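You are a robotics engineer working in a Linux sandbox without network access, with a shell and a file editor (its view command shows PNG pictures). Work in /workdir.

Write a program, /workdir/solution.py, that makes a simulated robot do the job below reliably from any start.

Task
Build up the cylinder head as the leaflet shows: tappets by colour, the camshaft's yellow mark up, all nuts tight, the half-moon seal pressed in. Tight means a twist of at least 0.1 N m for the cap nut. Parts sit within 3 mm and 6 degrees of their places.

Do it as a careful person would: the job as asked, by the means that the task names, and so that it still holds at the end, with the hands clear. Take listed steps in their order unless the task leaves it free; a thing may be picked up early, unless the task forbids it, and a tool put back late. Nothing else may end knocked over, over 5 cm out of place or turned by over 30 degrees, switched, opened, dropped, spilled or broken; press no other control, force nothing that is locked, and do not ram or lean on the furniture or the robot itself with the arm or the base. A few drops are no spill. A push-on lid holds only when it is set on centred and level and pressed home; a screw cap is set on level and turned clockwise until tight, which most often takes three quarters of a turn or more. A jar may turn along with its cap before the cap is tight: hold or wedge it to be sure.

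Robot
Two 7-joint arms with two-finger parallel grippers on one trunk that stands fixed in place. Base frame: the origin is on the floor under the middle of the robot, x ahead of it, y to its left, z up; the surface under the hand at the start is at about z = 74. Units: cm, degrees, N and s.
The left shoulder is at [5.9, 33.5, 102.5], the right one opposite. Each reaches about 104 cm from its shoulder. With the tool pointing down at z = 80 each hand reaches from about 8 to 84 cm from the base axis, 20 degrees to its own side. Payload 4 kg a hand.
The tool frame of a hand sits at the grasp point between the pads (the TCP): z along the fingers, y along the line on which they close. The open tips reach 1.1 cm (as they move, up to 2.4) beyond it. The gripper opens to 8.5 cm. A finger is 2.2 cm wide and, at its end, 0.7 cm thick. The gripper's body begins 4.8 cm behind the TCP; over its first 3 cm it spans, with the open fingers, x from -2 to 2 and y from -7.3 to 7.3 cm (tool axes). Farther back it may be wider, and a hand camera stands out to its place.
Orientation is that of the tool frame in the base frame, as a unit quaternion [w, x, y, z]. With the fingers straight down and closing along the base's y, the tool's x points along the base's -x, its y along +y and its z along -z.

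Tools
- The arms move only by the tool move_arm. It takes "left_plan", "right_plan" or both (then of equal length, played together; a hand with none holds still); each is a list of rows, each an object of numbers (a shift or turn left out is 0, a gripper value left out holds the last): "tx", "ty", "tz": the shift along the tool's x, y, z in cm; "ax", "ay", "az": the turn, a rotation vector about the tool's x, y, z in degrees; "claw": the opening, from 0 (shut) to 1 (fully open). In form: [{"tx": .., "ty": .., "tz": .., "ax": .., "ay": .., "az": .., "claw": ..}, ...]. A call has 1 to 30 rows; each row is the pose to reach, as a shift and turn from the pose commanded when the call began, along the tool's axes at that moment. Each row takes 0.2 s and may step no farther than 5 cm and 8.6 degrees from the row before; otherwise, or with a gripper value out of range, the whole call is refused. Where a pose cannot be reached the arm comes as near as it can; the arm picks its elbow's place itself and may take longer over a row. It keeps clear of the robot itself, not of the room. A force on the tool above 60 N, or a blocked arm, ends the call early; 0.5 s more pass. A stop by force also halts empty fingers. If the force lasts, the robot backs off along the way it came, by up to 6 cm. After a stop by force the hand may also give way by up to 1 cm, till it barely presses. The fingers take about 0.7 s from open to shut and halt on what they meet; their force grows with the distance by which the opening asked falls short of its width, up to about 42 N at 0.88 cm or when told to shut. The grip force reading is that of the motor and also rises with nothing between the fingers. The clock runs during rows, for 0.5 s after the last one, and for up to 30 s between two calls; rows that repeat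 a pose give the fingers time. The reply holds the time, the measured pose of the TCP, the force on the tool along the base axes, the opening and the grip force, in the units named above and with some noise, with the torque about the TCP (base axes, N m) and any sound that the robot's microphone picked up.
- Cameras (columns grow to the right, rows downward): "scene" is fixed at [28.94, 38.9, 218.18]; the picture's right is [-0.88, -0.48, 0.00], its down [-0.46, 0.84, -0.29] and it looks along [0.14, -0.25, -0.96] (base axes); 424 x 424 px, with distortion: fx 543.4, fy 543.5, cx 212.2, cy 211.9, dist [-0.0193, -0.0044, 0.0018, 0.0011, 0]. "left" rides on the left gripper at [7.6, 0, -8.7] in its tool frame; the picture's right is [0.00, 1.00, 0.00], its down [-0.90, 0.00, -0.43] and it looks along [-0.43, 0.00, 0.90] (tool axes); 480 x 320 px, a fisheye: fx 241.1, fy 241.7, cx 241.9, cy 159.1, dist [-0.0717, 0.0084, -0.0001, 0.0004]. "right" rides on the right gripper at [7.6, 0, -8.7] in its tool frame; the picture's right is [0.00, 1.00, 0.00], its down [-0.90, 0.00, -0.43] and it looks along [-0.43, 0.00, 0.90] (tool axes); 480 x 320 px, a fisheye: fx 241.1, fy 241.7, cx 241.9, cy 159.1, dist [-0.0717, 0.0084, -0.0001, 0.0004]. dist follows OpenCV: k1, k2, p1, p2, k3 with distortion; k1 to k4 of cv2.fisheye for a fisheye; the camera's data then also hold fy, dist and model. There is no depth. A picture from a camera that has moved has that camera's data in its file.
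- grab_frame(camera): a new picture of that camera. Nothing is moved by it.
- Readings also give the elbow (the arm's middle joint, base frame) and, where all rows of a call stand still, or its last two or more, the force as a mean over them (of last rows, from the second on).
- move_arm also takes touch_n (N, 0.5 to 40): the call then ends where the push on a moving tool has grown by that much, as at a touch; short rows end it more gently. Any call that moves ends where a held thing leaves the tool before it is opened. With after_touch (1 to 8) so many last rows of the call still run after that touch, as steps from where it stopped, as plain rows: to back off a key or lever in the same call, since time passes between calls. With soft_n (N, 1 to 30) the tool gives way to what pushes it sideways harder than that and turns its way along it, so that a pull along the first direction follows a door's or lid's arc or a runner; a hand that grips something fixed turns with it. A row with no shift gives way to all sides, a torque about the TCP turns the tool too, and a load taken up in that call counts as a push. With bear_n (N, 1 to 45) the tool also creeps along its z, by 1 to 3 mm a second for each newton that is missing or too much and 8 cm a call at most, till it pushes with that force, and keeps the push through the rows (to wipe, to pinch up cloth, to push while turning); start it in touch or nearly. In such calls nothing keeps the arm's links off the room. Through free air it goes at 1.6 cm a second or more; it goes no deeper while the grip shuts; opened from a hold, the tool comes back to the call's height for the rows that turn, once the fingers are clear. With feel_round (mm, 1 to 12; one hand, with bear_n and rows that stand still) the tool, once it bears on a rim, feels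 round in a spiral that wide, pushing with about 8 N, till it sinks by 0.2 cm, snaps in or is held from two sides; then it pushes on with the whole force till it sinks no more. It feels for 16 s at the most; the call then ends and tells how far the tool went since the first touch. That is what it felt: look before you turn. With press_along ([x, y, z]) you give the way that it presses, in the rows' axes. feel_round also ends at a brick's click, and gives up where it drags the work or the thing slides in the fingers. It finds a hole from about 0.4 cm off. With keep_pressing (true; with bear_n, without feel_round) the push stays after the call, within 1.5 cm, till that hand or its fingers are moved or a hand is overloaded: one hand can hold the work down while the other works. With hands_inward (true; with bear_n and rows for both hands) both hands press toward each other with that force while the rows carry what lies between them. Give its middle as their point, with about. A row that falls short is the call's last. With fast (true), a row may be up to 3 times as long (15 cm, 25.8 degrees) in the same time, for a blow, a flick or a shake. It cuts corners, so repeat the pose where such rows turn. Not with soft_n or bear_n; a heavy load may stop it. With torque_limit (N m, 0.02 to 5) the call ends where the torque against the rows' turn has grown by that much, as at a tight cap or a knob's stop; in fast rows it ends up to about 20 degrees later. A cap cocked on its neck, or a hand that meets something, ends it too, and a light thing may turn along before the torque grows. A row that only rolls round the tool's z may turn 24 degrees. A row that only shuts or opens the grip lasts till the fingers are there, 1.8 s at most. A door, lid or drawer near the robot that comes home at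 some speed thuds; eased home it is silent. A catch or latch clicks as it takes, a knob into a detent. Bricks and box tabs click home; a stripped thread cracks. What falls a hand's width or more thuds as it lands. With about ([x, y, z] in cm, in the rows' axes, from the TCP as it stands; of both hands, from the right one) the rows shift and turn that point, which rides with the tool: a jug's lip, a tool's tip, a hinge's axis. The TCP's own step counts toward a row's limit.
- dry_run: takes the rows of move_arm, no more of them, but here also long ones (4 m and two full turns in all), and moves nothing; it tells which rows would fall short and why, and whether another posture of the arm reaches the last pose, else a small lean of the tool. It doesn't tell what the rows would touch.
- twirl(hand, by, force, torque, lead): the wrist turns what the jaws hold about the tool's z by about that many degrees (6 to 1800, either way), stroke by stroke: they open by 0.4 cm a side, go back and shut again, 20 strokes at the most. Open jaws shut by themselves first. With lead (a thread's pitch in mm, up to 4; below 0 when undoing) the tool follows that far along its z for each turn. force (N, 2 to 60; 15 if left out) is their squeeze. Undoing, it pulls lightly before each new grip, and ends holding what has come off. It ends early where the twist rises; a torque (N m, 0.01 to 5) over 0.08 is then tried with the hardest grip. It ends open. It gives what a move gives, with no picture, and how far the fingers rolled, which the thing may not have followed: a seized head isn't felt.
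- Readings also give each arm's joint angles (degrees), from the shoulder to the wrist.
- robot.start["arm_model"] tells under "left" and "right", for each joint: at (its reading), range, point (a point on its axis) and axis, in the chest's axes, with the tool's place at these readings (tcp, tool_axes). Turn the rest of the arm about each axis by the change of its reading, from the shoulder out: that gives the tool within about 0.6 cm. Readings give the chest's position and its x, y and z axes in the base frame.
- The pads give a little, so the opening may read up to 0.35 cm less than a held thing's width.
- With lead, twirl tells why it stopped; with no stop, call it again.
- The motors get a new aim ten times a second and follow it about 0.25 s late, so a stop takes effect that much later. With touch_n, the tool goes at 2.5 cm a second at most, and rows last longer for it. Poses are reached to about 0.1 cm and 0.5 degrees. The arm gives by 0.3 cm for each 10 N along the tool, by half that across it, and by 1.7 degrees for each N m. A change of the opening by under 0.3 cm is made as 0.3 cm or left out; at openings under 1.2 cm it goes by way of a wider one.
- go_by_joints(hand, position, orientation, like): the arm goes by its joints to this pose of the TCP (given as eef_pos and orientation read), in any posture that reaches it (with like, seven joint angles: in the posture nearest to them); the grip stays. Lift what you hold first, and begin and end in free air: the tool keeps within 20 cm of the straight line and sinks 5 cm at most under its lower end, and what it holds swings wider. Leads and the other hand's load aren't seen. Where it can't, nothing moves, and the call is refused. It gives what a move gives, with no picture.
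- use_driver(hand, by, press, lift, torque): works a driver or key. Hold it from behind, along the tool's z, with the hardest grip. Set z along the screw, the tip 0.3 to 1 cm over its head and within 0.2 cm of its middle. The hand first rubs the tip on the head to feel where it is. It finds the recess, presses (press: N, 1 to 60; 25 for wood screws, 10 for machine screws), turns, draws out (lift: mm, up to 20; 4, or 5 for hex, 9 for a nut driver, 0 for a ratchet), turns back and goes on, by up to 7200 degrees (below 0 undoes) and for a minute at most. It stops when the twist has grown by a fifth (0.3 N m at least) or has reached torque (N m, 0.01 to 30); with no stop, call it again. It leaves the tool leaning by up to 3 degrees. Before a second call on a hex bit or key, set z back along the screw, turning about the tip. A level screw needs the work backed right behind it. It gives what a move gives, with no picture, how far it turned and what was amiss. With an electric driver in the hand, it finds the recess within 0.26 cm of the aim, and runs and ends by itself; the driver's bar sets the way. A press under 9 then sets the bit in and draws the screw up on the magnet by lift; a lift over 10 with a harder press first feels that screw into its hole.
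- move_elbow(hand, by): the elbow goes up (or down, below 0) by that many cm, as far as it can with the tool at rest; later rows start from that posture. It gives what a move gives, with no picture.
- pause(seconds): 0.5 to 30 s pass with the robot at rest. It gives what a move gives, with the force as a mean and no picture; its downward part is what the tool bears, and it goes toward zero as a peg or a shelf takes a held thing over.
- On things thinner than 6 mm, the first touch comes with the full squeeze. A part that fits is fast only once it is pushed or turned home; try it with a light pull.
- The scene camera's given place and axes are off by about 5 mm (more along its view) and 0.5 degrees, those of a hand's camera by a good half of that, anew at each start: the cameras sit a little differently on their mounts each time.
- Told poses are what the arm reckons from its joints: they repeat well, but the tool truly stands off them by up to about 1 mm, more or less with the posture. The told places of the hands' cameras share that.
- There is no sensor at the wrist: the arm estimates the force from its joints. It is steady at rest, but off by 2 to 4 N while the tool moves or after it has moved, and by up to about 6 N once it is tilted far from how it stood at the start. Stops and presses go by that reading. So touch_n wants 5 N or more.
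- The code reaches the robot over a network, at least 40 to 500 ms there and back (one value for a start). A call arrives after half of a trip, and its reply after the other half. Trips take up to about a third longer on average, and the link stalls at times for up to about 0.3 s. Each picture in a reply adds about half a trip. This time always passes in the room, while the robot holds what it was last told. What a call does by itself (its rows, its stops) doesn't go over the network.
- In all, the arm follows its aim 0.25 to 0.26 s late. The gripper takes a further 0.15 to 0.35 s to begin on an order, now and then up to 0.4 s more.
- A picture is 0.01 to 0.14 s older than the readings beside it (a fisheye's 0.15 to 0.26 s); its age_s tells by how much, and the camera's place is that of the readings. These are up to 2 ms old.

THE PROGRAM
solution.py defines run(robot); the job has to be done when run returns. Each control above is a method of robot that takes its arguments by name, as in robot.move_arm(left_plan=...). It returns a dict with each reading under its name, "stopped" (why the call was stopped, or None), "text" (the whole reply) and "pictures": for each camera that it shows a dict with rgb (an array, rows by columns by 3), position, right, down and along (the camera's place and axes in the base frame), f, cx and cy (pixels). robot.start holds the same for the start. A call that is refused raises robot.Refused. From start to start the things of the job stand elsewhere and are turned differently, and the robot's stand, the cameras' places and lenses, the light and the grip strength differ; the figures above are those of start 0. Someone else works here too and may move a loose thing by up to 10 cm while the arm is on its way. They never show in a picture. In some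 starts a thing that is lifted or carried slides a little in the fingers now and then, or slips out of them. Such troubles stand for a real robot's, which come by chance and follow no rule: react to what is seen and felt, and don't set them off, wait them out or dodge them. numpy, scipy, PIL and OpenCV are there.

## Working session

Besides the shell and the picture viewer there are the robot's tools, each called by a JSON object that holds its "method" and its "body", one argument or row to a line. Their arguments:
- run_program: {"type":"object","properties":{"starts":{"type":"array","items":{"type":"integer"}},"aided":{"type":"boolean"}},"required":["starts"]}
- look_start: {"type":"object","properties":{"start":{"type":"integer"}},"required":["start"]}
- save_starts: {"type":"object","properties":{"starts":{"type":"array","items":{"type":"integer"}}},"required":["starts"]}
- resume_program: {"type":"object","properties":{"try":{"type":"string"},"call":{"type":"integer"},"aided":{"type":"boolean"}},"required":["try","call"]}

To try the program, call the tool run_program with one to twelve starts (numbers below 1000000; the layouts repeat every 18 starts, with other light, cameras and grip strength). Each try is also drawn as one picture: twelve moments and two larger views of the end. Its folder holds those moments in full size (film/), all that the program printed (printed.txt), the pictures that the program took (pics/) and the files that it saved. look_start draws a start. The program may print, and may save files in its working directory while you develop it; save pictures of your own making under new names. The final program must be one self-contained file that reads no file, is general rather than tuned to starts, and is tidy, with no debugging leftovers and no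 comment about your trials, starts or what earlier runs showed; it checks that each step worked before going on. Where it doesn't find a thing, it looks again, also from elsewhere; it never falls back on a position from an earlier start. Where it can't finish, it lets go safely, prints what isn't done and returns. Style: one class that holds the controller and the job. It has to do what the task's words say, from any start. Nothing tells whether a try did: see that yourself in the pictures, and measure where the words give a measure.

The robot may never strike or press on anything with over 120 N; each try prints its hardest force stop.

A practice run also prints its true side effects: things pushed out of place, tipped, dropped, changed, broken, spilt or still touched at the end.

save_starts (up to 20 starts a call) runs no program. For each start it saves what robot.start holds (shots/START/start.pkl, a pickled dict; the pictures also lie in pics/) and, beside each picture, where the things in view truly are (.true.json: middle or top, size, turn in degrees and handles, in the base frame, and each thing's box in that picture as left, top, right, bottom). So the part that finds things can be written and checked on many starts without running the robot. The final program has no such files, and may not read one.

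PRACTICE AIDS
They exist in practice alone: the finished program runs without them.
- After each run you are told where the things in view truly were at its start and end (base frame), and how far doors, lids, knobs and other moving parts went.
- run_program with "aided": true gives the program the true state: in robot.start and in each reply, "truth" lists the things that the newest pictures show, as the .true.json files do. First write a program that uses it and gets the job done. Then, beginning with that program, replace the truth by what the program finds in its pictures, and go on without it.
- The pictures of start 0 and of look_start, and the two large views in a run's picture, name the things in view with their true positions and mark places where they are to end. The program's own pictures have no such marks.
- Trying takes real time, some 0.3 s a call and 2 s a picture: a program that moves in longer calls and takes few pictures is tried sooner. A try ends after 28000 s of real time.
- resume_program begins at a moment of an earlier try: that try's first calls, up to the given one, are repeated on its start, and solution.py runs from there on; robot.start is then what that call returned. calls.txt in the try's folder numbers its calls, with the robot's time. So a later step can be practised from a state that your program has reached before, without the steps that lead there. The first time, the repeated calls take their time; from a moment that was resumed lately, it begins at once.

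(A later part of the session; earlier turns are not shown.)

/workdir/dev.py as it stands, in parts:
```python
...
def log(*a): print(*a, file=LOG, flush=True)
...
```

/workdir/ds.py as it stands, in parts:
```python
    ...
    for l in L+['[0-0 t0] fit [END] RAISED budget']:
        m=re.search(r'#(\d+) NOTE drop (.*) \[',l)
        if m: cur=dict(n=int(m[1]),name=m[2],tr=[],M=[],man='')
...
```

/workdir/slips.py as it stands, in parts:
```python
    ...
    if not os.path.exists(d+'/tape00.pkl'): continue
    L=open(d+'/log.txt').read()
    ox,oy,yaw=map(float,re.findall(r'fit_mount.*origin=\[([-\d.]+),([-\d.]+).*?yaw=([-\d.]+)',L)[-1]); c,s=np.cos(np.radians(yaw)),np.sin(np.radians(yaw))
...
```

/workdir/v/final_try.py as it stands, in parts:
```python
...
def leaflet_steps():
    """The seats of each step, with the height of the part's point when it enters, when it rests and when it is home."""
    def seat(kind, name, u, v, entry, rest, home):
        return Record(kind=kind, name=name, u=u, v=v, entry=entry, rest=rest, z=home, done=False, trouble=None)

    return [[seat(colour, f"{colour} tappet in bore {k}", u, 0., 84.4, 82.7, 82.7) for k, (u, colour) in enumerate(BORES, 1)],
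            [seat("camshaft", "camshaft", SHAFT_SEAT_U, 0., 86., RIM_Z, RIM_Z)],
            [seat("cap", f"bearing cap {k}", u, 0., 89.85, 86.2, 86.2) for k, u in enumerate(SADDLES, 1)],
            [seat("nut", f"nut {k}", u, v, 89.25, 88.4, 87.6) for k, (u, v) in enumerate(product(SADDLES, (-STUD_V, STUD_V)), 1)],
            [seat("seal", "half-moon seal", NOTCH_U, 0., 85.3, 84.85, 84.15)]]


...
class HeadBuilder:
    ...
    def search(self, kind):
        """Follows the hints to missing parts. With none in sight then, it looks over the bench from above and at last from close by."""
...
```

{"method": "run_program", "body": {
  "starts": [0,3,5,7,10,11,12,15],
  "aided": true
}}

```text
start 0: the program ran to its end; ended at 3581 s after 1624 calls; force stops 0; side effects: ch cap1 is still touched; picture: runs/023_start0/film.png
truly, at the start (base frame, cm): inlet tappet middle [77.0, 24.2, 75.3], turned -68.0 degrees; exhaust tappet middle [62.0, 33.3, 76.1], turned -105.0 degrees; inlet tappet middle [58.8, 14.3, 75.3], turned 28.0 degrees; exhaust tappet middle [68.2, 31.7, 76.1], turned -105.0 degrees; inlet tappet middle [70.3, 7.4, 75.3], turned -164.0 degrees; exhaust tappet middle [60.6, 28.0, 76.1], turned -105.0 degrees; camshaft middle [40.5, 2.0, 77.4], turned -105.0 degrees; bearing cap middle [58.6, -27.1, 75.0], turned -97.0 degrees; bearing cap middle [33.3, -43.0, 75.0], turned -132.0 degrees; bearing cap middle [68.8, -3.5, 75.0], turned -122.0 degrees; cap nut middle [48.8, -26.3, 74.7], turned 10.0 degrees; cap nut middle [45.1, -22.5, 74.7], turned -130.0 degrees; cap nut middle [38.0, -20.4, 74.7], turned -19.0 degrees; cap nut middle [32.1, -25.4, 74.7], turned -49.0 degrees; cap nut middle [44.8, -36.0, 74.7], turned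 22.0 degrees; cap nut middle [36.2, -37.4, 74.7], turned 58.0 degrees
truly, at the end (base frame, cm): inlet tappet middle [58.4, 6.8, 81.4], turned 159.0 degrees; inlet tappet middle [53.9, -10.2, 81.4], turned 111.0 degrees; camshaft middle [56.0, -2.2, 84.2], turned -105.0 degrees; bearing cap middle [53.3, -12.7, 87.2], turned -105.0 degrees; bearing cap middle [53.2, -12.8, 85.2], turned 76.0 degrees; bearing cap middle [68.8, -3.5, 75.0], turned -122.0 degrees; cap nut middle [48.8, -26.3, 74.7], turned 10.0 degrees; cap nut middle [45.1, -22.5, 74.7], turned -130.0 degrees; cap nut middle [38.0, -20.4, 74.7], turned -19.0 degrees; cap nut middle [32.1, -25.4, 74.7], turned -49.0 degrees; cap nut middle [44.8, -36.0, 74.7], turned 22.0 degrees; cap nut middle [36.2, -37.4, 74.7], turned 58.0 degrees; half-moon seal middle [53.4, -52.3, 74.9], turned 74.0 degrees; cylinder head leaflet middle [85.2, -9.0, 87.3], turned -110.0 degrees
 opening, **o)
  File "solution.py", line 1160, in play
    self.reading = self.robot.move_arm(**{hand + "_plan": rows}, **options)
                   ~~~~~~~~~~~~~~~~~~~^^^^^^^^^^^^^^^^^^^^^^^^^^^^^^^^^^^^^
  File "solution.py", line 2060, in call
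    if time.time() - s.t0 > BUDGET: raise TimeoutError('budget')
                                    ^^^^^^^^^^^^^^^^^^^^^^^^^^^^
TimeoutError: budget

start 3: the program ran to its end; ended at 3462 s after 1823 calls; force stops 0; side effects: none; picture: runs/023_start3/film.png
truly, at the start (base frame, cm): inlet tappet middle [82.8, 33.3, 75.3], turned 111.0 degrees; exhaust tappet middle [64.1, 52.7, 75.3], turned -114.0 degrees; inlet tappet middle [55.2, 28.1, 76.1], turned -92.0 degrees; exhaust tappet middle [76.9, 45.3, 75.3], turned 94.0 degrees; inlet tappet middle [61.6, 27.9, 76.1], turned -92.0 degrees; exhaust tappet middle [55.4, 33.6, 76.1], turned -92.0 degrees; camshaft middle [41.3, 3.9, 77.4], turned -92.0 degrees; bearing cap middle [59.3, -30.9, 75.0], turned -36.0 degrees; bearing cap middle [68.3, 5.9, 75.0], turned 75.0 degrees; bearing cap middle [71.8, -25.0, 75.0], turned 149.0 degrees; cap nut middle [49.0, -20.3, 74.7], turned -143.0 degrees; cap nut middle [40.9, -14.9, 74.7], turned -91.0 degrees; cap nut middle [58.1, -18.5, 74.7], turned -53.0 degrees; cap nut middle [41.1, -21.0, 74.7], turned -27.0 degrees; cap nut middle [36.4, -31.4, 74.7], turned 103.0 degrees; cap nut middle [42.8, -40.4, 74.7], turned -19.0 degrees
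truly, at the end (base frame, cm): inlet tappet middle [57.3, 3.6, 81.4], turned -70.0 degrees; exhaust tappet middle [56.7, -10.4, 81.4], turned 177.0 degrees; inlet tappet middle [57.0, -5.2, 81.4], turned -150.0 degrees; exhaust tappet middle [57.5, 7.2, 81.4], turned -31.0 degrees; inlet tappet middle [57.7, 12.4, 81.4], turned -130.0 degrees; exhaust tappet middle [57.1, -1.6, 81.4], turned -143.0 degrees; camshaft middle [57.3, 3.3, 84.2], turned -92.0 degrees; bearing cap middle [69.0, -21.0, 75.0], turned 11.0 degrees; bearing cap middle [68.3, 5.9, 75.0], turned 75.0 degrees; bearing cap middle [59.3, -6.1, 85.1], turned -23.0 degrees; cap nut middle [49.0, -20.3, 74.7], turned -143.0 degrees; cap nut middle [40.9, -14.9, 74.7], turned -91.0 degrees; cap nut middle [58.1, -18.5, 74.7], turned -53.0 degrees; cap nut middle [41.1, -21.0, 74.7], turned -27.0 degrees; cap nut middle [36.4, -31.4, 74.7], turned 103.0 degrees; cap nut middle [42.8, -40.4, 74.7], turned -19.0 degrees
 opening, **o)
  File "solution.py", line 1160, in play
    self.reading = self.robot.move_arm(**{hand + "_plan": rows}, **options)
                   ~~~~~~~~~~~~~~~~~~~^^^^^^^^^^^^^^^^^^^^^^^^^^^^^^^^^^^^^
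  File "solution.py", line 2060, in call
    if time.time() - s.t0 > BUDGET: raise TimeoutError('budget')
                                    ^^^^^^^^^^^^^^^^^^^^^^^^^^^^
TimeoutError: budget

start 5: the program ran to its end; ended at 3667 s after 1827 calls; force stops 0; side effects: none; picture: runs/023_start5/film.png
truly, at the start (base frame, cm): inlet tappet middle [80.3, 10.6, 75.3], turned -139.0 degrees; exhaust tappet middle [61.3, 33.9, 76.1], turned -104.0 degrees; inlet tappet middle [58.6, 23.2, 76.1], turned -104.0 degrees; exhaust tappet middle [83.5, 24.0, 75.3], turned -98.0 degrees; inlet tappet middle [69.3, 5.2, 75.3], turned -104.0 degrees; exhaust tappet middle [59.9, 28.6, 76.1], turned -104.0 degrees; camshaft middle [40.2, 2.3, 77.4], turned -104.0 degrees; bearing cap middle [27.6, -41.6, 75.0], turned -153.0 degrees; bearing cap middle [36.6, -51.8, 75.0], turned -61.0 degrees; bearing cap middle [54.3, -37.9, 75.0], turned -62.0 degrees; cap nut middle [52.0, -25.0, 74.7], turned -43.0 degrees; cap nut middle [51.7, -21.0, 74.7], turned -21.0 degrees; cap nut middle [37.6, -28.0, 74.7], turned 67.0 degrees; cap nut middle [33.1, -20.9, 74.7], turned 173.0 degrees; cap nut middle [61.4, -30.6, 74.7], turned 79.0 degrees; cap nut middle [47.5, -26.5, 74.7], turned -109.0 degrees
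truly, at the end (base frame, cm): inlet tappet middle [57.9, 7.3, 81.4], turned -170.0 degrees; exhaust tappet middle [52.4, -14.8, 81.4], turned -106.0 degrees; inlet tappet middle [55.8, -1.2, 81.4], turned -95.0 degrees; exhaust tappet middle [56.7, 2.3, 81.4], turned 105.0 degrees; inlet tappet middle [53.7, -9.7, 81.4], turned 161.0 degrees; camshaft middle [55.7, -1.5, 84.2], turned -104.0 degrees; bearing cap middle [55.2, -3.7, 85.2], turned -105.0 degrees; bearing cap middle [55.6, -9.6, 85.3], turned 89.0 degrees; bearing cap middle [53.0, -12.3, 85.2], turned 76.0 degrees; cap nut middle [52.0, -25.0, 74.7], turned -43.0 degrees; cap nut middle [51.7, -21.0, 74.7], turned -21.0 degrees; cap nut middle [37.6, -28.0, 74.7], turned 67.0 degrees; cap nut middle [33.1, -20.9, 74.7], turned 173.0 degrees; cap nut middle [61.4, -30.6, 74.7], turned 79.0 degrees; cap nut middle [47.5, -26.5, 74.7], turned -109.0 degrees; half-moon seal middle [46.3, -36.6, 74.9], turned -67.0 degrees
 opening, **o)
  File "solution.py", line 1160, in play
    self.reading = self.robot.move_arm(**{hand + "_plan": rows}, **options)
                   ~~~~~~~~~~~~~~~~~~~^^^^^^^^^^^^^^^^^^^^^^^^^^^^^^^^^^^^^
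  File "solution.py", line 2060, in call
    if time.time() - s.t0 > BUDGET: raise TimeoutError('budget')
                                    ^^^^^^^^^^^^^^^^^^^^^^^^^^^^
TimeoutError: budget

start 7: the program ran to its end; ended at 3744 s after 2037 calls; force stops 5, the hardest at 69 N; side effects: ch cap3 is still touched; picture: runs/023_start7/film.png
truly, at the start (base frame, cm): inlet tappet middle [49.3, 41.8, 76.1], turned -87.0 degrees; exhaust tappet middle [32.1, 50.5, 75.3], turned -92.0 degrees; inlet tappet middle [43.2, 35.9, 76.1], turned -87.0 degrees; exhaust tappet middle [55.3, 54.2, 75.3], turned 118.0 degrees; inlet tappet middle [49.6, 36.3, 76.1], turned -87.0 degrees; exhaust tappet middle [42.9, 41.7, 76.1], turned -89.0 degrees; camshaft middle [31.6, 10.5, 77.4], turned -87.0 degrees; bearing cap middle [71.5, -25.6, 75.0], turned -104.0 degrees; bearing cap middle [66.2, -7.7, 75.0], turned -155.0 degrees; bearing cap middle [31.9, -18.7, 75.0], turned 156.0 degrees; cap nut middle [35.4, -11.9, 74.7], turned -25.0 degrees; cap nut middle [46.9, -9.6, 74.7], turned -64.0 degrees; cap nut middle [48.2, -16.5, 74.7], turned 115.0 degrees; cap nut middle [51.5, -22.6, 74.7], turned -100.0 degrees; cap nut middle [43.6, -21.9, 74.7], turned -97.0 degrees; cap nut middle [36.5, -26.9, 74.7], turned 132.0 degrees
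truly, at the end (base frame, cm): camshaft middle [47.6, 11.3, 84.2], turned -87.0 degrees; bearing cap middle [48.2, 0.3, 85.2], turned -87.0 degrees; bearing cap middle [47.7, 9.1, 85.2], turned 93.0 degrees; bearing cap middle [47.7, 9.2, 87.2], turned 92.0 degrees; cap nut middle [35.4, -11.9, 74.7], turned -25.0 degrees; cap nut middle [46.9, -9.6, 74.7], turned -64.0 degrees; cap nut middle [48.2, -16.5, 74.7], turned 115.0 degrees; cap nut middle [51.5, -22.6, 74.7], turned -100.0 degrees; cap nut middle [43.6, -21.9, 74.7], turned -97.0 degrees; cap nut middle [36.5, -26.9, 74.7], turned 132.0 degrees; half-moon seal middle [58.2, -27.9, 74.9], turned 44.0 degrees; cylinder head leaflet middle [80.0, 9.5, 87.3], turned -85.0 degrees
 opening, **o)
  File "solution.py", line 1160, in play
    self.reading = self.robot.move_arm(**{hand + "_plan": rows}, **options)
                   ~~~~~~~~~~~~~~~~~~~^^^^^^^^^^^^^^^^^^^^^^^^^^^^^^^^^^^^^
  File "solution.py", line 2060, in call
    if time.time() - s.t0 > BUDGET: raise TimeoutError('budget')
                                    ^^^^^^^^^^^^^^^^^^^^^^^^^^^^
TimeoutError: budget

start 10: the program ran to its end; ended at 3620 s after 1832 calls; force stops 0; side effects: ch cap2 is still touched; picture: runs/023_start10/film.png
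truly, at the start (base frame, cm): inlet tappet middle [79.2, 34.3, 75.3], turned -13.0 degrees; exhaust tappet middle [67.8, 40.8, 76.1], turned -101.0 degrees; inlet tappet middle [65.7, 30.1, 76.1], turned -101.0 degrees; exhaust tappet middle [91.8, 37.4, 75.3], turned -168.0 degrees; inlet tappet middle [79.9, 24.0, 75.3], turned -44.0 degrees; exhaust tappet middle [66.7, 35.5, 76.1], turned -101.0 degrees; camshaft middle [48.2, 8.3, 77.4], turned -101.0 degrees; bearing cap middle [44.8, -12.5, 75.0], turned 71.0 degrees; bearing cap middle [64.5, -24.4, 75.0], turned -2.0 degrees; bearing cap middle [46.0, -42.4, 75.0], turned 126.0 degrees; cap nut middle [55.5, -18.5, 74.7], turned -79.0 degrees; cap nut middle [51.9, -16.3, 74.7], turned 177.0 degrees; cap nut middle [57.5, -22.7, 74.7], turned 72.0 degrees; cap nut middle [47.3, -19.1, 74.7], turned -103.0 degrees; cap nut middle [60.8, -17.0, 74.7], turned -58.0 degrees; cap nut middle [41.5, -26.3, 74.7], turned -117.0 degrees
truly, at the end (base frame, cm): inlet tappet middle [62.3, -3.1, 81.4], turned -75.0 degrees; exhaust tappet middle [56.7, -9.4, 83.2], turned 168.0 degrees; exhaust tappet middle [61.2, -8.2, 81.4], turned -157.0 degrees; camshaft middle [63.9, 5.1, 84.2], turned -101.0 degrees; bearing cap middle [65.2, 11.6, 85.2], turned 80.0 degrees; bearing cap middle [65.2, 11.7, 87.2], turned -101.0 degrees; bearing cap middle [46.0, -42.4, 75.0], turned 126.0 degrees; cap nut middle [55.5, -18.5, 74.7], turned -79.0 degrees; cap nut middle [51.9, -16.3, 74.7], turned 177.0 degrees; cap nut middle [57.5, -22.7, 74.7], turned 72.0 degrees; cap nut middle [47.3, -19.1, 74.7], turned -103.0 degrees; cap nut middle [60.8, -17.0, 74.7], turned -58.0 degrees; cap nut middle [41.5, -26.3, 74.7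], turned -117.0 degrees; half-moon seal middle [50.4, -28.4, 74.9], turned 176.0 degrees; cylinder head leaflet middle [92.5, -4.5, 87.3], turned -88.0 degrees
 opening, **o)
  File "solution.py", line 1160, in play
    self.reading = self.robot.move_arm(**{hand + "_plan": rows}, **options)
                   ~~~~~~~~~~~~~~~~~~~^^^^^^^^^^^^^^^^^^^^^^^^^^^^^^^^^^^^^
  File "solution.py", line 2060, in call
    if time.time() - s.t0 > BUDGET: raise TimeoutError('budget')
                                    ^^^^^^^^^^^^^^^^^^^^^^^^^^^^
TimeoutError: budget

start 11: the program ran to its end; ended at 3249 s after 1542 calls; force stops 0; side effects: ch cap2 is still touched; picture: runs/023_start11/film.png
truly, at the start (base frame, cm): inlet tappet middle [68.1, 14.0, 76.1], turned -98.0 degrees; exhaust tappet middle [44.1, 18.4, 75.3], turned -165.0 degrees; inlet tappet middle [51.4, 0.9, 75.3], turned -58.0 degrees; exhaust tappet middle [68.9, 19.4, 76.1], turned -98.0 degrees; inlet tappet middle [83.9, -2.8, 75.3], turned 32.0 degrees; exhaust tappet middle [61.8, 14.6, 76.1], turned -96.0 degrees; camshaft middle [38.9, -23.6, 75.9], turned -89.0 degrees; bearing cap middle [69.6, -16.0, 75.0], turned -4.0 degrees; bearing cap middle [37.5, -48.3, 75.0], turned 4.0 degrees; bearing cap middle [58.6, -63.4, 75.0], turned 153.0 degrees; cap nut middle [64.9, -37.5, 74.7], turned 78.0 degrees; cap nut middle [57.4, -38.2, 74.7], turned -51.0 degrees; cap nut middle [50.7, -40.6, 74.7], turned -1.0 degrees; cap nut middle [61.4, -43.1, 74.7], turned -83.0 degrees; cap nut middle [50.2, -48.7, 74.7], turned 71.0 degrees; cap nut middle [45.4, -53.5, 74.7], turned 104.0 degrees
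truly, at the end (base frame, cm): inlet tappet middle [60.8, -15.2, 81.4], turned -7.0 degrees; inlet tappet middle [59.5, -23.9, 81.4], turned -19.0 degrees; inlet tappet middle [61.9, -6.5, 81.4], turned -179.0 degrees; camshaft middle [60.7, -15.7, 84.2], turned -98.0 degrees; bearing cap middle [69.6, -16.0, 75.0], turned -4.0 degrees; bearing cap middle [59.1, -26.5, 87.2], turned 82.0 degrees; bearing cap middle [59.2, -26.5, 85.2], turned -99.0 degrees; cap nut middle [57.4, -38.2, 74.7], turned -51.0 degrees; cap nut middle [50.7, -40.6, 74.7], turned -1.0 degrees; cap nut middle [61.4, -43.1, 74.7], turned -83.0 degrees; cap nut middle [50.2, -48.7, 74.7], turned 71.0 degrees; cap nut middle [45.4, -53.5, 74.7], turned 104.0 degrees; half-moon seal middle [56.9, -52.1, 74.9], turned 37.0 degrees; cylinder head leaflet middle [87.6, -33.4, 87.3], turned -112.0 degrees
 opening, **o)
  File "solution.py", line 1160, in play
    self.reading = self.robot.move_arm(**{hand + "_plan": rows}, **options)
                   ~~~~~~~~~~~~~~~~~~~^^^^^^^^^^^^^^^^^^^^^^^^^^^^^^^^^^^^^
  File "solution.py", line 2060, in call
    if time.time() - s.t0 > BUDGET: raise TimeoutError('budget')
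                                    ^^^^^^^^^^^^^^^^^^^^^^^^^^^^
TimeoutError: budget

start 12: the program ran to its end; ended at 3460 s after 1915 calls; force stops 0; side effects: ch cap1 is still touched; picture: runs/023_start12/film.png
truly, at the start (base frame, cm): inlet tappet middle [67.2, 32.7, 75.3], turned -40.0 degrees; exhaust tappet middle [47.7, 40.2, 76.1], turned -95.0 degrees; inlet tappet middle [53.3, 20.7, 75.3], turned 17.0 degrees; exhaust tappet middle [54.0, 39.7, 76.1], turned -95.0 degrees; inlet tappet middle [64.3, 13.9, 75.3], turned 45.0 degrees; exhaust tappet middle [47.2, 34.7, 76.1], turned -95.0 degrees; camshaft middle [25.8, 7.7, 75.9], turned -92.0 degrees; bearing cap middle [58.4, -3.6, 75.0], turned 173.0 degrees; bearing cap middle [27.4, -33.9, 75.0], turned 62.0 degrees; bearing cap middle [30.8, -14.9, 75.0], turned 61.0 degrees; cap nut middle [46.8, -19.0, 74.7], turned -143.0 degrees; cap nut middle [51.9, -18.9, 74.7], turned -146.0 degrees; cap nut middle [43.7, -26.8, 74.7], turned -20.0 degrees; cap nut middle [41.0, -21.3, 74.7], turned 180.0 degrees; cap nut middle [41.1, -17.7, 74.7], turned 178.0 degrees; cap nut middle [24.7, -22.2, 74.7], turned 147.0 degrees
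truly, at the end (base frame, cm): inlet tappet middle [48.0, 4.7, 81.4], turned 119.0 degrees; exhaust tappet middle [48.3, 8.2, 81.4], turned 104.0 degrees; inlet tappet middle [47.3, -4.1, 81.4], turned -98.0 degrees; camshaft middle [48.0, 4.2, 84.2], turned -95.0 degrees; bearing cap middle [47.8, 2.0, 87.2], turned 86.0 degrees; bearing cap middle [47.8, 2.0, 85.2], turned 86.0 degrees; bearing cap middle [46.9, -8.4, 86.1], turned 86.0 degrees; cap nut middle [46.8, -19.0, 74.7], turned -143.0 degrees; cap nut middle [51.9, -18.9, 74.7], turned -146.0 degrees; cap nut middle [43.7, -26.8, 74.7], turned -20.0 degrees; cap nut middle [41.0, -21.3, 74.7], turned 180.0 degrees; cap nut middle [41.1, -17.7, 74.7], turned 178.0 degrees; cap nut middle [24.7, -22.2, 74.7], turned 147.0 degrees; half-moon seal middle [46.1, -36.8, 74.9], turned 107.0 degrees; cylinder head leaflet middle [81.0, 2.0, 87.3], turned -96.0 degrees
 opening, **o)
  File "solution.py", line 1160, in play
    self.reading = self.robot.move_arm(**{hand + "_plan": rows}, **options)
                   ~~~~~~~~~~~~~~~~~~~^^^^^^^^^^^^^^^^^^^^^^^^^^^^^^^^^^^^^
  File "solution.py", line 2060, in call
    if time.time() - s.t0 > BUDGET: raise TimeoutError('budget')
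                                    ^^^^^^^^^^^^^^^^^^^^^^^^^^^^
TimeoutError: budget

start 15: the program ran to its end; ended at 3124 s after 1461 calls; force stops 0; side effects: none; picture: runs/023_start15/film.png
truly, at the start (base frame, cm): inlet tappet middle [62.4, 48.1, 75.3], turned -96.0 degrees; exhaust tappet middle [41.6, 49.0, 76.1], turned -77.0 degrees; inlet tappet middle [39.9, 27.7, 75.3], turned -124.0 degrees; exhaust tappet middle [67.7, 52.3, 75.3], turned -24.0 degrees; inlet tappet middle [58.1, 31.4, 75.3], turned -161.0 degrees; exhaust tappet middle [42.8, 43.6, 76.1], turned -77.0 degrees; camshaft middle [37.0, 11.2, 77.4], turned -77.0 degrees; bearing cap middle [52.7, -22.2, 75.0], turned 166.0 degrees; bearing cap middle [60.2, -32.8, 75.0], turned 106.0 degrees; bearing cap middle [79.8, -17.5, 75.0], turned 126.0 degrees; cap nut middle [63.4, -10.7, 74.7], turned 63.0 degrees; cap nut middle [56.5, -8.7, 74.7], turned -179.0 degrees; cap nut middle [37.8, -11.5, 74.7], turned -175.0 degrees; cap nut middle [57.5, -18.8, 74.7], turned -98.0 degrees; cap nut middle [68.4, -19.3, 74.7], turned 56.0 degrees; cap nut middle [55.9, -13.0, 74.7], turned 153.0 degrees
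truly, at the end (base frame, cm): inlet tappet middle [54.5, 6.6, 81.4], turned 53.0 degrees; exhaust tappet middle [55.7, 1.5, 81.4], turned -134.0 degrees; camshaft middle [52.6, 14.8, 84.2], turned -77.0 degrees; bearing cap middle [51.1, 21.2, 85.2], turned 102.0 degrees; bearing cap middle [61.0, 43.0, 75.0], turned -170.0 degrees; bearing cap middle [79.8, -17.5, 75.0], turned 126.0 degrees; cap nut middle [63.4, -10.7, 74.7], turned 63.0 degrees; cap nut middle [56.5, -8.7, 74.7], turned -179.0 degrees; cap nut middle [37.8, -11.5, 74.7], turned -175.0 degrees; cap nut middle [57.5, -18.8, 74.7], turned -98.0 degrees; cap nut middle [68.4, -19.3, 74.7], turned 56.0 degrees; cap nut middle [55.9, -13.0, 74.7], turned 153.0 degrees; half-moon seal middle [59.2, -27.5, 75.9], turned -77.0 degrees; cylinder head leaflet middle [81.7, 18.6, 87.3], turned -69.0 degrees
 opening, **o)
  File "solution.py", line 1160, in play
    self.reading = self.robot.move_arm(**{hand + "_plan": rows}, **options)
                   ~~~~~~~~~~~~~~~~~~~^^^^^^^^^^^^^^^^^^^^^^^^^^^^^^^^^^^^^
  File "solution.py", line 2060, in call
    if time.time() - s.t0 > BUDGET: raise TimeoutError('budget')
                                    ^^^^^^^^^^^^^^^^^^^^^^^^^^^^
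TimeoutError: budget
```

```bash
cd /workdir; cat > ov.sh <<'E'
#!/bin/bash
# ov.sh NNN kindpattern : per seat story
for d in /workdir/runs/$1_start*; do python3 - $d "$2" "${3:-200}" <<'P'
import sys,re
d,pat,w=sys.argv[1:]; L=open(d+'/log.txt').read().split('\n'); ev=[]; out=[]
for l in L:
    m=re.search(r'NOTE drop (.*)',l)
    if m: ev.append('DROP@'+m.group(1).split()[-1][:4])
    m=re.search(r'#(\d+) TRUTH (.*)',l)
    if m: ev.append('#'+m.group(1)+re.sub(r'\.0\b','',m.group(2)).replace('[[','[').replace(']]',']')[:110])
    m=re.search(r'MISHAP (.*)',l)
    if m and 'dropped' not in l: ev.append('M:'+' '.join(m.group(1).split()[-3:]))
    m=re.search(r'approach.*manner=([a-z ]+)',l)
    if m: ev.append(m.group(1).strip())
    m=re.search(r'^\[(\d+)-(\d+) t\d+\] fit \[(.*?)\] (->|RAISED (Trouble|Timeout))',l)
    if m:
        if re.search(pat,m.group(3)) and any(e.startswith(('DROP','M:')) for e in ev): print((d.split('start')[1]+' '+m.group(3).replace(' tappet in bore','')+' '+('OK' if m.group(4)=='->' else m.group(5))+' '+' '.join(ev))[:int(w)])
        ev=[]
P
done
E
chmod +x ov.sh; ./ov.sh 023 'tappet' 260
```

```text
0 red 1 OK direct DROP@89.2 #117[[-12.9,-2.4,83.1],168,180] [-12.8,-2.4,83.1],-42,-180,0,0.35] cramped #155[[-26.2,-10.1,75.3],101,180] [-26.2,-10.1,75.3],25,180,0,0.44] indirect #193[[-30,-9.3,75.4],-177,90] [-30,-9.3,75.4],-176,90,0,0.34] indirect #229[[-26.
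0 blue 2 OK direct DROP@85.7 #296[[-6.3,0,81.4],111,0] [-6.2,-0,81.4],-130,0,0,0.44] cramped #331[[-3.6,12.9,75.3],51,0] [-3.6,12.9,75.3],0,0,0,0.53] direct
0 blue 4 OK indirect direct DROP@88.2 #436[[4.5,-2.4,83.1],-144,180] [4.5,-2.4,83.1],77,-180,0,0.32] cramped #472[[24.6,-12.9,75.3],-85,180] [24.7,-13,75.3],-6,180,0,0.45] indirect #507[[32.9,-13.2,75.5],-48,90] [33.1,-13.2,75.5],132,90,0,0.38] indirect #544[[
0 red 5 OK direct DROP@91.6 #602[[6.1,-0,81.4],171,0] [6.2,0.1,81.5],-14,0,0,0.37] cramped #637[[20.6,10.6,75.3],-103,0] [20.6,10.6,75.3],19,0,0,0.54] direct
0 blue 6 OK indirect M:under the fingers #688[[18.8,-1.5,75.3],28,0] [18.7,-1.4,75.3],5,0,0,0.54] indirect direct DROP@86.2 #745[[11.4,0.3,82.5],-153,45] [11.4,0.4,82.5],80,47,0,0.39] cramped M:of the fingers #776[[34.8,-13.4,75.3],48,180] [34.9,-13.4,75.3],-1
10 red 1 OK indirect direct DROP@89.3 #135[[-12.5,-3.3,83.2],160,90] [-12.4,-3.3,83.1],160,90,0,0.28] drag #160[[-12.4,-2.6,83.2],160,90] [-12.3,-2.7,83.1],158,90,0,0.25] indirect direct
10 blue 4 OK direct DROP@85.8 #251[[2.6,0,82.8],172,94] [2.5,-0.1,82.8],169,90,0,0.25] indirect direct M:into its place #320[[2.6,0,82.8],169,90] [2.5,0,82.9],169,90,0,0.28] cramped #354[[32,-13.1,75.5],-87,90] [31.9,-13.2,75.5],-87,90,0,0.37] indirect #388[[3
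10 blue 6 OK direct DROP@88.2 #495[[11.6,0.1,82.9],131,131] [11.6,0,82.9],159,136,0,0.33] cramped M:not gripped squarely #527[[11.4,0,82.8],146,107] [11.4,-0,82.8],159,111,0,0.25] indirect direct M:into its place #595[[11.4,0,82.8],146,107] [11.3,-0,82.8],161,
10 blue 2 OK direct DROP@91.5 #726[[-5.9,0.1,82.5],-141,22] [-5.9,0.1,82.4],149,21,0,0.42] indirect #763[[-20.1,11.9,75.3],-156,0] [-20,11.8,75.3],13,0,0,0.52] direct
11 red 1 OK direct DROP@89.2 #111[[-11.4,-0.1,82.9],180,138] [-11.5,-0.1,82.8],-31,142,0,0.33] cramped M:not gripped squarely #143[[-11.4,-0.1,82.9],-178,130] [-11.5,-0.1,82.8],-23,130,0,0.31] cramped #178[[-30.3,9.2,75.4],-20,90] [-30.3,9.1,75.4],160,90,0,0.3
11 blue 2 OK direct M:under the fingers #265[[19.5,-16.4,75.3],-74,0] [19.5,-16.4,75.3],-9,0,0,0.55] #284[[19.5,-16.4,75.3],-74,0] [19.5,-16.3,75.3],8,0,0,0.55] direct DROP@85.8 #322[[-6,0.1,82.5],-31,13] [-6.1,0.1,82.5],138,17,0,0.42] indirect #357[[-5.1,13.6
11 blue 4 OK indirect direct DROP@88.3 #483[[2.7,-0.1,81.4],-13,0] [2.5,-0.1,81.4],82,0,0,0.41] cramped #518[[-5.2,13.5,75.3],-88,0] [-5.2,13.4,75.3],15,0,0,0.57] direct
11 red 5 OK indirect direct DROP@91.7 #596[[5.7,-4.3,83.1],117,180] [5.7,-4.3,83.1],-88,-180,0,0.37] cramped #632[[17.2,-16,75.3],-158,180] [17.2,-15.9,75.3],10,180,0,0.45] indirect #668[[24.5,-19.1,75.4],-33,90] [24.4,-19.1,75.4],-33,90,0,0.36] indirect #708[
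11 blue 6 OK indirect direct DROP@86.3 #789[[11.5,-0,81.4],-167,0] [11.4,0,81.4],13,0,0,0.42] cramped #827[[16.7,-16,75.3],145,0] [16.7,-15.9,75.3],-14,0,0,0.54] direct
12 red 1 OK direct DROP@89.2 #118[[-12.7,1.5,83.1],-97,180] [-12.7,1.5,83.1],8,180,0,0.35] cramped #153[[-18.2,12.7,75.3],-118,180] [-18.1,12.8,75.3],-19,180,0,0.4] indirect #191[[-26.2,13.2,75.4],9,90] [-26.1,13.2,75.4],-172,90,0,0.37] indirect #226[[-22.5,13
12 blue 2 OK direct DROP@85.7 #289[[-5.9,0.2,82.6],-35,42] [-5.9,0.2,82.5],146,41,0,0.4] indirect #327[[4.1,14.9,75.3],-26,0] [4.1,14.9,75.3],-9,0,0,0.57] direct
12 blue 4 OK direct DROP@88.2 #414[[3,0.1,82.6],170,138] [3,0.1,82.5],-23,141,0,0.3] cramped M:not gripped squarely #446[[2.8,0.3,82.6],138,140] [2.8,0.3,82.5],-69,143,0,0.32] cramped M:not gripped squarely #478[[2.7,0.4,82.6],130,134] [2.7,0.4,82.6],-84,139,0
12 red 5 OK direct DROP@91.7 #681[[6.2,4.2,83.6],76,124] [6.2,4.3,83.6],-12,123,0,0.34] cramped #718[[6.3,17.2,75.4],159,90] [6.2,17.2,75.4],-21,90,0,0.38] indirect #756[[-1.6,17.4,75.3],52,0] [-1.7,17.4,75.3],4,0,0,0.54] direct
12 blue 6 OK direct DROP@86.3 #823[[11.5,-0,82.8],-158,33] [11.4,0,82.8],48,28,0,0.47] indirect #858[[10.3,14.4,75.3],129,0] [10.3,14.4,75.3],5,0,0,0.55] direct
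15 red 5 OK direct DROP@89.2 #118[[6.2,-0,81.4],-128,0] [6.2,-0.2,81.4],11,0,0,0.39] cramped direct
15 blue 6 OK direct DROP@86.2 #199[[11.7,-0.1,82.6],-152,47] [11.7,-0.1,82.5],-139,49,0,0.39] cramped #235[[27.1,11.8,75.5],-157,90] [27.1,11.8,75.5],-156,90,0,0.36] indirect #270[[34.5,11.8,75.3],175,0] [34.5,11.9,75.3],-10,0,0,0.56] direct
15 blue 2 OK direct DROP@88.2 #356[[-6.2,0.2,82.5],152,19] [-6.3,0.2,82.5],81,17,0,0.45] indirect #392[[-4.6,13.1,75.3],113,0] [-4.7,13.1,75.3],6,0,0,0.56] direct
15 red 3 OK direct DROP@91.7 #451[[-2.6,0.4,82.5],-98,45] [-2.5,0.4,82.5],107,45,0,0.41] cramped M:not gripped squarely #482[[-2.6,0.3,82.6],-105,48] [-2.6,0.4,82.5],97,48,0,0.41] cramped #521[[-27.4,-12.6,75.4],40,90] [-27.4,-12.6,75.4],-139,90,0,0.36] indire
15 blue 4 OK direct DROP@86.3 #621[[2.6,-0,82.8],92,88] [2.6,-0,82.8],-87,90,0,0.33] cramped #659[[25.7,-12.6,75.5],-40,90] [25.7,-12.6,75.5],140,90,0,0.38] indirect #696[[38.1,-12,75.3],1,0] [38.1,-12,75.3],-13,0,0,0.55] direct
3 blue 6 OK direct DROP@89.2 #115[[11.4,-0.1,82.6],-172,58] [11.4,-0.2,82.3],-85,64,0,0.33] cramped #151[[20.1,11.8,75.5],-146,90] [20.1,11.7,75.5],-146,90,0,0.38] indirect #186[[34.8,14.5,75.3],-29,0] [34.7,14.5,75.3],-6,0,0,0.56] direct
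3 red 1 OK direct DROP@85.7 #249[[-11.2,-0.3,82.6],113,41] [-11.3,-0.3,82.5],-109,38,0,0.41] cramped M:not gripped squarely #282[[-11.3,-0.3,82.5],117,37] [-11.4,-0.3,82.5],-98,34,0,0.46] cramped M:not gripped squarely #313[[-11.3,-0.3,82.5],123,41] [-11.4,-0.
3 red 3 OK direct DROP@88.2 #603[[-2.8,0.2,82.5],-172,13] [-2.7,0.2,82.5],79,0,0,0.51] indirect direct M:under the fingers #647[[-22.1,8.3,75.3],103,0] [-22,8.3,75.3],-4,0,0,0.54] #667[[-22.1,8.3,75.3],103,0] [-22.1,8.2,75.3],-11,0,0,0.55] direct
3 blue 4 OK indirect direct DROP@91.6 #745[[6.3,4,83.3],-98,90] [6.3,3.9,83.3],-98,90,0,0.39] drag #770[[6.3,2.2,83.3],-99,90] [6.4,2.1,83.3],-101,90,0,0.32] cramped #806[[20.7,15,75.5],-101,90] [20.5,15,75.5],-102,90,0,0.36] indirect #841[[34.8,12.1,75.3],22,
3 red 5 OK indirect direct DROP@86.2 #922[[6.1,-0.2,82.6],-5,55] [6,-0.3,82.5],-58,50,0,0.36] cramped #958[[23.3,-11.2,75.4],153,90] [23.3,-11.4,75.4],154,90,0,0.37] indirect #997[[29.7,-11.3,75.3],61,0] [29.6,-11.4,75.3],0,0,0,0.59] direct
5 red 1 OK direct DROP@89.2 #118[[-11.6,-0.2,82.6],75,28] [-11.5,-0.2,82.5],-66,29,0,0.49] cramped M:not gripped squarely #150[[-11.6,-0.2,82.5],79,38] [-11.6,-0.2,82.5],-80,37,0,0.45] cramped M:not gripped squarely #183[[-11.4,-0.2,82.5],65,39] [-11.4,-0.3,82
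5 blue 2 OK direct M:of the fingers #441[[12,11.3,75.3],-101,0] [12.1,11.2,75.3],5,0,0,0.53] direct
5 blue 4 OK direct M:of the fingers #523[[21.8,-1,75.3],-20,180] [21.8,-1,75.3],-14,180,0,0.44] cramped #559[[24.4,-12.3,75.3],-65,180] [24.4,-12.4,75.3],-4,-180,0,0.46] indirect #594[[32.2,-14.4,75.5],-48,90] [32.2,-14.5,75.5],131,90,0,0.38] indirect #629[[38
5 red 5 OK indirect direct DROP@91.6 #704[[6,2.4,83.2],153,90] [6,2.4,83.1],-27,90,0,0.37] cramped #740[[20,11.5,75.4],-18,90] [20,11.5,75.4],161,90,0,0.39] cramped #774[[20,11.4,75.3],-18,90] [20,11.3,75.4],162,90,0,0.4] indirect #809[[26.3,11.6,75.3],-169,0]
5 blue 6 OK indirect M:of the fingers #866[[22.6,13.3,75.3],177,0] [22.6,13.2,75.3],-8,0,0,0.56] indirect direct DROP@86.3 #922[[11.3,0,82.8],-119,104] [11.4,-0.1,82.8],156,109,0,0.28] cramped #957[[24.5,-12.7,75.5],-18,90] [24.5,-12.6,75.5],-16,90,0,0.37] ind
7 red 1 OK direct DROP@89.2 #115[[-11.5,-0,81.4],13,0] [-11.4,-0.1,81.5],22,0,0,0.4] cramped M:of the fingers #147[[-24.3,8.7,75.4],69,90] [-24.3,8.8,75.4],70,90,0,0.34] indirect #182[[-27.2,13.6,75.3],67,0] [-27.3,13.7,75.3],12,0,0,0.52] direct M:of the finge
7 red 3 OK direct DROP@85.8 #277[[-6.2,0.2,82.6],150,49] [-6.2,0.3,82.6],91,49,0,0.36] cramped M:of the fingers #307[[-6.3,0.2,82.5],129,27] [-6.3,0.3,82.4],74,25,0,0.43] cramped M:not gripped squarely #339[[-6.3,0.2,82.5],129,29] [-6.3,0.3,82.5],77,26,0,0.46]
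7 red 5 OK direct DROP@88.3 #781[[2.6,-0.4,82.5],102,38],[-6.3,0.2,82.5],129,25] [-6.3,0.3,82.5],74,22,0,0.48] #801[[2.6,-0.4,82.5],102,38],[-6.3,0.2,82.5],129,25] [-6.3,0.3,82.4],76,24,0,0.44] cramped M:not gripped squarely #833[[2.6,-0.4,82.5],102,38],[-6.3,
```

```bash
cd /workdir && grep -n -v -e ' dots ' -e ' hold ' -e '^parts' -e '^hints' -e fit_mount -e 'made out' runs/023_start10/log.txt | sed -n 8,30p | cut -c1-230; grep -e 'TROUBLE' runs/023_start*/log.txt
```

```text
15:[77-115 t181] fit [red tappet in bore 1] RAISED Mishap('dropped')
16:      #116 MISHAP dropped
19:      #135 TRUTH [[[-12.5,-3.3,83.2],160.0,90]] [[-12.4,-3.3,83.1],160,90,0,0.28]
20:[135-135 t223] approach [red tappet in bore 1] -> {right {red [58.19,-7.37,83.15] yaw=159.9 roll=90 score=0.28} grip(-180,w0.0,c0.00) room=1.19 cost=-0.04 score=1.23 shift=[1.37,-0.28,0.0] manner=drag}
23:      #160 TRUTH [[[-12.4,-2.6,83.2],160.0,90]] [[-12.3,-2.7,83.1],158,90,0,0.25]
24:[160-164 t280] approach [red tappet in bore 1] -> {left {red [66.74,35.41,77.4] yaw=49.46} grip(0,w2.7,c0.00) room=1.2 cost=-0.02 score=1.22 manner=indirect}
25:[165-172 t289] pick [{left {red [66.75,35.38,77.4] yaw=49.46} grip(0,w2.7,c0.00) room=1.2 cost=-0.02 score=1.22 manner=indirect}] -> None
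26:[174-173 t291] choose_spot [{left {red [66.75,35.38,77.4] yaw=49.46} grip(0,w2.7,c0.00) offset=[0.02,0.0,1.67] opening=2.66},[right],[]] -> {red [39.0,-17.0,76.6] yaw=-56.89}
27:[180-185 t320] approach [red tappet in bore 1] -> {right {red [38.99,-16.95,76.6] yaw=-156.04} grip(180,w2.7,c0.00) room=1.2 cost=-0.1 score=1.3 manner=direct}
28:[186-193 t328] pick [{right {red [39.0,-17.02,76.6] yaw=-156.04} grip(180,w2.7,c0.00) room=1.2 cost=-0.1 score=1.3 manner=direct}] -> None
34:   !! call 204 move_arm stopped in row 2 (right hand): it sank and bears again, or is held from two sides; the commanded pose is now the measured one | heard None
35:   .. call 204 move_arm ['the right tool went since the first touch: [-0.11, -0.04, -1.51]']
36:      #205 blocked, felt round
37:      #205 in [-0.01,-0.04,0.0] [0.0,0.8,0.7]
39:      #209 seated red 0.38
40:[117-208 t353] fit [red tappet in bore 1] -> None
41:[209-212 t362] approach [blue tappet in bore 4] -> {left {blue [65.64,30.02,77.4] yaw=109.98} grip(-120,w3.0,c0.00) room=1.2 cost=-0.09 score=1.29 manner=direct}
42:[213-220 t370] pick [{left {blue [65.62,29.99,77.4] yaw=109.98} grip(-120,w3.0,c0.00) room=1.2 cost=-0.09 score=1.29 manner=direct}] -> None
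46:      #228 NOTE drop blue tappet in bore 4 85.85
47:[209-227 t383] fit [blue tappet in bore 4] RAISED Mishap('dropped')
48:      #228 MISHAP dropped
51:      #251 TRUTH [[[2.6,0.0,82.8],172.0,94]] [[2.5,-0.1,82.8],169,90,0,0.25]
52:[251-253 t438] approach [blue tappet in bore 4] -> {left {blue [79.88,23.97,76.6] yaw=120.78} grip(-135,w3.0,c0.10) room=1.2 cost=0.01 score=1.19 manner=indirect}
```

```bash
cd /workdir && ./ov.sh 023 'cam|bearing' 420
```

```text
0 camshaft OK direct DROP@88.7 direct
0 bearing cap 1 Timeout indirect direct DROP@91.0 #1029[[-8.9,-0.1,85.2],75,0] None #1048[[-8.9,-0.1,85.2],75,0] [-13.7,-1.4,82.6],104,147,65,0.22] #1067[[-8.9,-0.1,85.2],75,0] [-16.3,-3.7,81.5],46,-159,46,0.25] #1088[[-8.9,-0.1,85.2],75,0] None indirect direct M:into its place #1182[[-8.8,-0,85.2],75,0] [-15.9,-5,82.2],71,-180,43,0.3] #1203[[-8.8,-0,85.2],75,0] [-14.8,-5.7,82.6],18,-122,53,0.31] cramped M:not grippe
10 camshaft OK #842[[-12.5,-4.4,83.1],169,90] [-12.5,-4.3,83.1],169,90,0,0.29] #862[[-12.5,-4.4,83.1],169,90] [-12.4,-4.3,83.1],168,90,0,0.27] drag #887[[-13.3,-4.2,83.1],168,90] [-13.3,-4.2,83.1],169,90,0,0.26] by feel M:not gripped squarely #915[[-13.3,-4.2,83.1],168,90] [-13.3,-4.2,83.1],168,90,0,0.29] by feel M:not gripped squarely #943[[-13.3,-4.2,83.1],168,90] [-13.4,-4.2,83.1],169,90,0,0.28] by feel M:not grip
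10 bearing cap 3 Timeout direct DROP@91.1 #1424[[8.8,0,85.2],79,0] [5.1,-5.9,82.3],46,141,38,0.22] #1444[[8.8,0,85.2],79,0] None #1464[[8.8,0,85.2],79,0] [-13.9,-5.1,82.5],170,0,-54,0.26] #1483[[8.8,0,85.2],79,0] [-12.7,-5.6,81.8],136,57,-49,0.24] indirect direct M:into its place #1572[[8.8,0,85.2],79,0] [5.5,-5.8,82.2],37,31,44,0.26] #1593[[8.8,0,85.2],79,0] None direct M:into its place #1668[[8.7,-0.1,85.2],79,0] [
11 camshaft OK direct DROP@88.8 direct
11 bearing cap 1 Timeout direct DROP@91.0 #982[[-8.7,-0,85.2],-98,0] [-13.6,0.9,82.9],29,145,49,0.21] #1002[[-8.7,-0,85.2],-98,0] None #1022[[-8.7,-0,85.2],-98,0] None direct M:in the fingers direct M:into its place #1145[[-8.7,0.1,85.2],-99,0] [-10.8,-6.4,82.1],64,41,22,0.23] #1165[[-8.7,0.1,85.2],-99,0] None direct M:into its place #1240[[-8.7,-0,85.2],-97,0] [-13.7,0.4,82.7],29,148,50,0.21] #1261[[-8.7,-0,85.2],-9
12 camshaft OK direct DROP@88.8 direct
12 bearing cap 2 Timeout direct DROP@91.0 indirect direct M:into its place direct M:into its place direct M:into its place direct M:into its place direct M:into its place direct M:into its place direct M:into its place direct M:into its place direct M:into its place direct M:into its place direct M:into its place direct DROP@91.0 indirect direct M:into its place direct M:into its place direct M:into its place direct
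15 camshaft OK direct DROP@88.7 direct
15 bearing cap 3 Timeout indirect direct DROP@91.1 #876[[8.8,0,85.2],103,0] [14.1,-0.9,81.7],53,-147,-51,0.25] #896[[8.8,0,85.2],103,0] [15.4,-1.5,83.3],42,-67,-51,0.23] #917[[8.8,0,85.2],103,0] None #937[[8.8,0,85.2],103,0] [-10.2,-1.9,87.9],73,-153,59,0.23] #957[[8.8,0,85.2],103,0] None indirect direct M:into its place #1054[[8.8,-0.1,85.2],103,0] None direct M:into its place #1132[[8.8,0,85.2],103,0] None direct M
3 camshaft OK direct DROP@88.8 direct
3 bearing cap 1 Timeout direct DROP@91.0 #1188[[-7.1,2.2,85.3],-32,59] [-7.2,2.1,85.3],24,-46,-43,0.24] #1207[[-7.1,2.2,85.3],-32,59] [3,-3.9,84.3],2,0,-25,0.23] #1227[[-7.1,2.2,85.3],-32,59] [0.8,-1.2,82.9],108,-122,49,0.24] direct M:into its place #1303[[-7,2.4,85.1],-23,72] [-14,-6.4,82],168,180,-47,0.29] #1324[[-7,2.4,85.1],-23,72] [-14.8,-5.6,82.6],27,-118,54,0.26] cramped M:not gripped squarely #1353[[-7,2.4,85
5 camshaft OK direct DROP@88.8 direct
5 bearing cap 1 OK #1138[[-43.5,-17.5,75],-153,0] [-43.5,-17.4,75],117,0,0,0.42] indirect direct DROP@91.0 #1191[[-7.2,2,85.4],64,61] [-4.2,1.5,83.3],117,145,-50,0.24] #1211[[-7.2,2,85.4],64,61] [-4.1,1.1,82.8],151,180,-53,0.24] direct M:into its place #1288[[-6.9,2.3,85.3],69,52] [-12.3,-4.9,83.4],21,158,41,0.33] #1309[[-6.9,2.3,85.3],69,52] [-9.6,-5.7,82.4],128,154,-49,0.25] direct M:into its place M:of the fingers
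5 bearing cap 2 Timeout direct DROP@91.1 #1592[[0,0.1,85.2],-105,0],[-5.6,2.3,85.2],92,48] [-9.5,-2.6,83.7],83,180,37,0.28] #1612[[0,0.1,85.2],-105,0],[-5.6,2.3,85.2],92,48] None #1669[[0,0.1,85.2],-105,0],[-5.6,2.3,85.2],92,48] [-5.6,2.2,85.2],1,0,-49,0.25] #1689[[0,0.1,85.2],-105,0],[-5.6,2.3,85.2],92,48] [16.5,-3,82.5],4,-119,54,0.26] #1708[[0,0.1,85.2],-105,0],[-5.6,2.3,85.2],92,48] None #1729[[0,0.1,85.2],-105,0
7 camshaft OK direct DROP@86.3 #1252[[2.6,-0.4,82.5],102,38],[-6.2,-0.1,81.4],130,0],[11.8,-0,82.5],140,38] [-6.2,0.1,81.3],-25,0,0,0.44] #1272[[2.6,-0.4,82.5],102,38],[-6.2,-0.1,81.4],130,0],[11.8,-0,82.5],140,38] [-6.2,-0,81.4],67,0,0,0.43] by feel M:not gripped squarely #1300[[2.6,-0.4,82.5],102,38],[-6.2,-0.1,81.4],130,0],[11.8,-0,82.5],140,38] [-6.2,-0,81.4],122,0,0,0.43] by feel M:not gripped squarely #1327[[2.
7 bearing cap 1 OK direct DROP@90.9 #1717[[-8.2,0,85.7],-101,3] [-8.2,0,85.7],170,0,0,0.26] #1737[[-8.2,0,85.7],-101,3] None direct M:into its place #1814[[-8.2,-0.1,85.7],-101,1] [-8.1,-0,85.7],170,0,0,0.26] direct
7 bearing cap 2 Timeout direct DROP@91.0 #1877[[-0,-0,85.2],93,0] [-6.3,1.2,83.5],81,31,17,0.23] #1898[[-0,-0,85.2],93,0] None indirect direct M:into its place #1995[[-0,-0,85.2],92,0] [-5.1,1,83.5],60,-43,47,0.22] #2015[[-0,-0,85.2],92,0] [-6.7,1.4,83.3],123,32,-39,0.24] direct
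```

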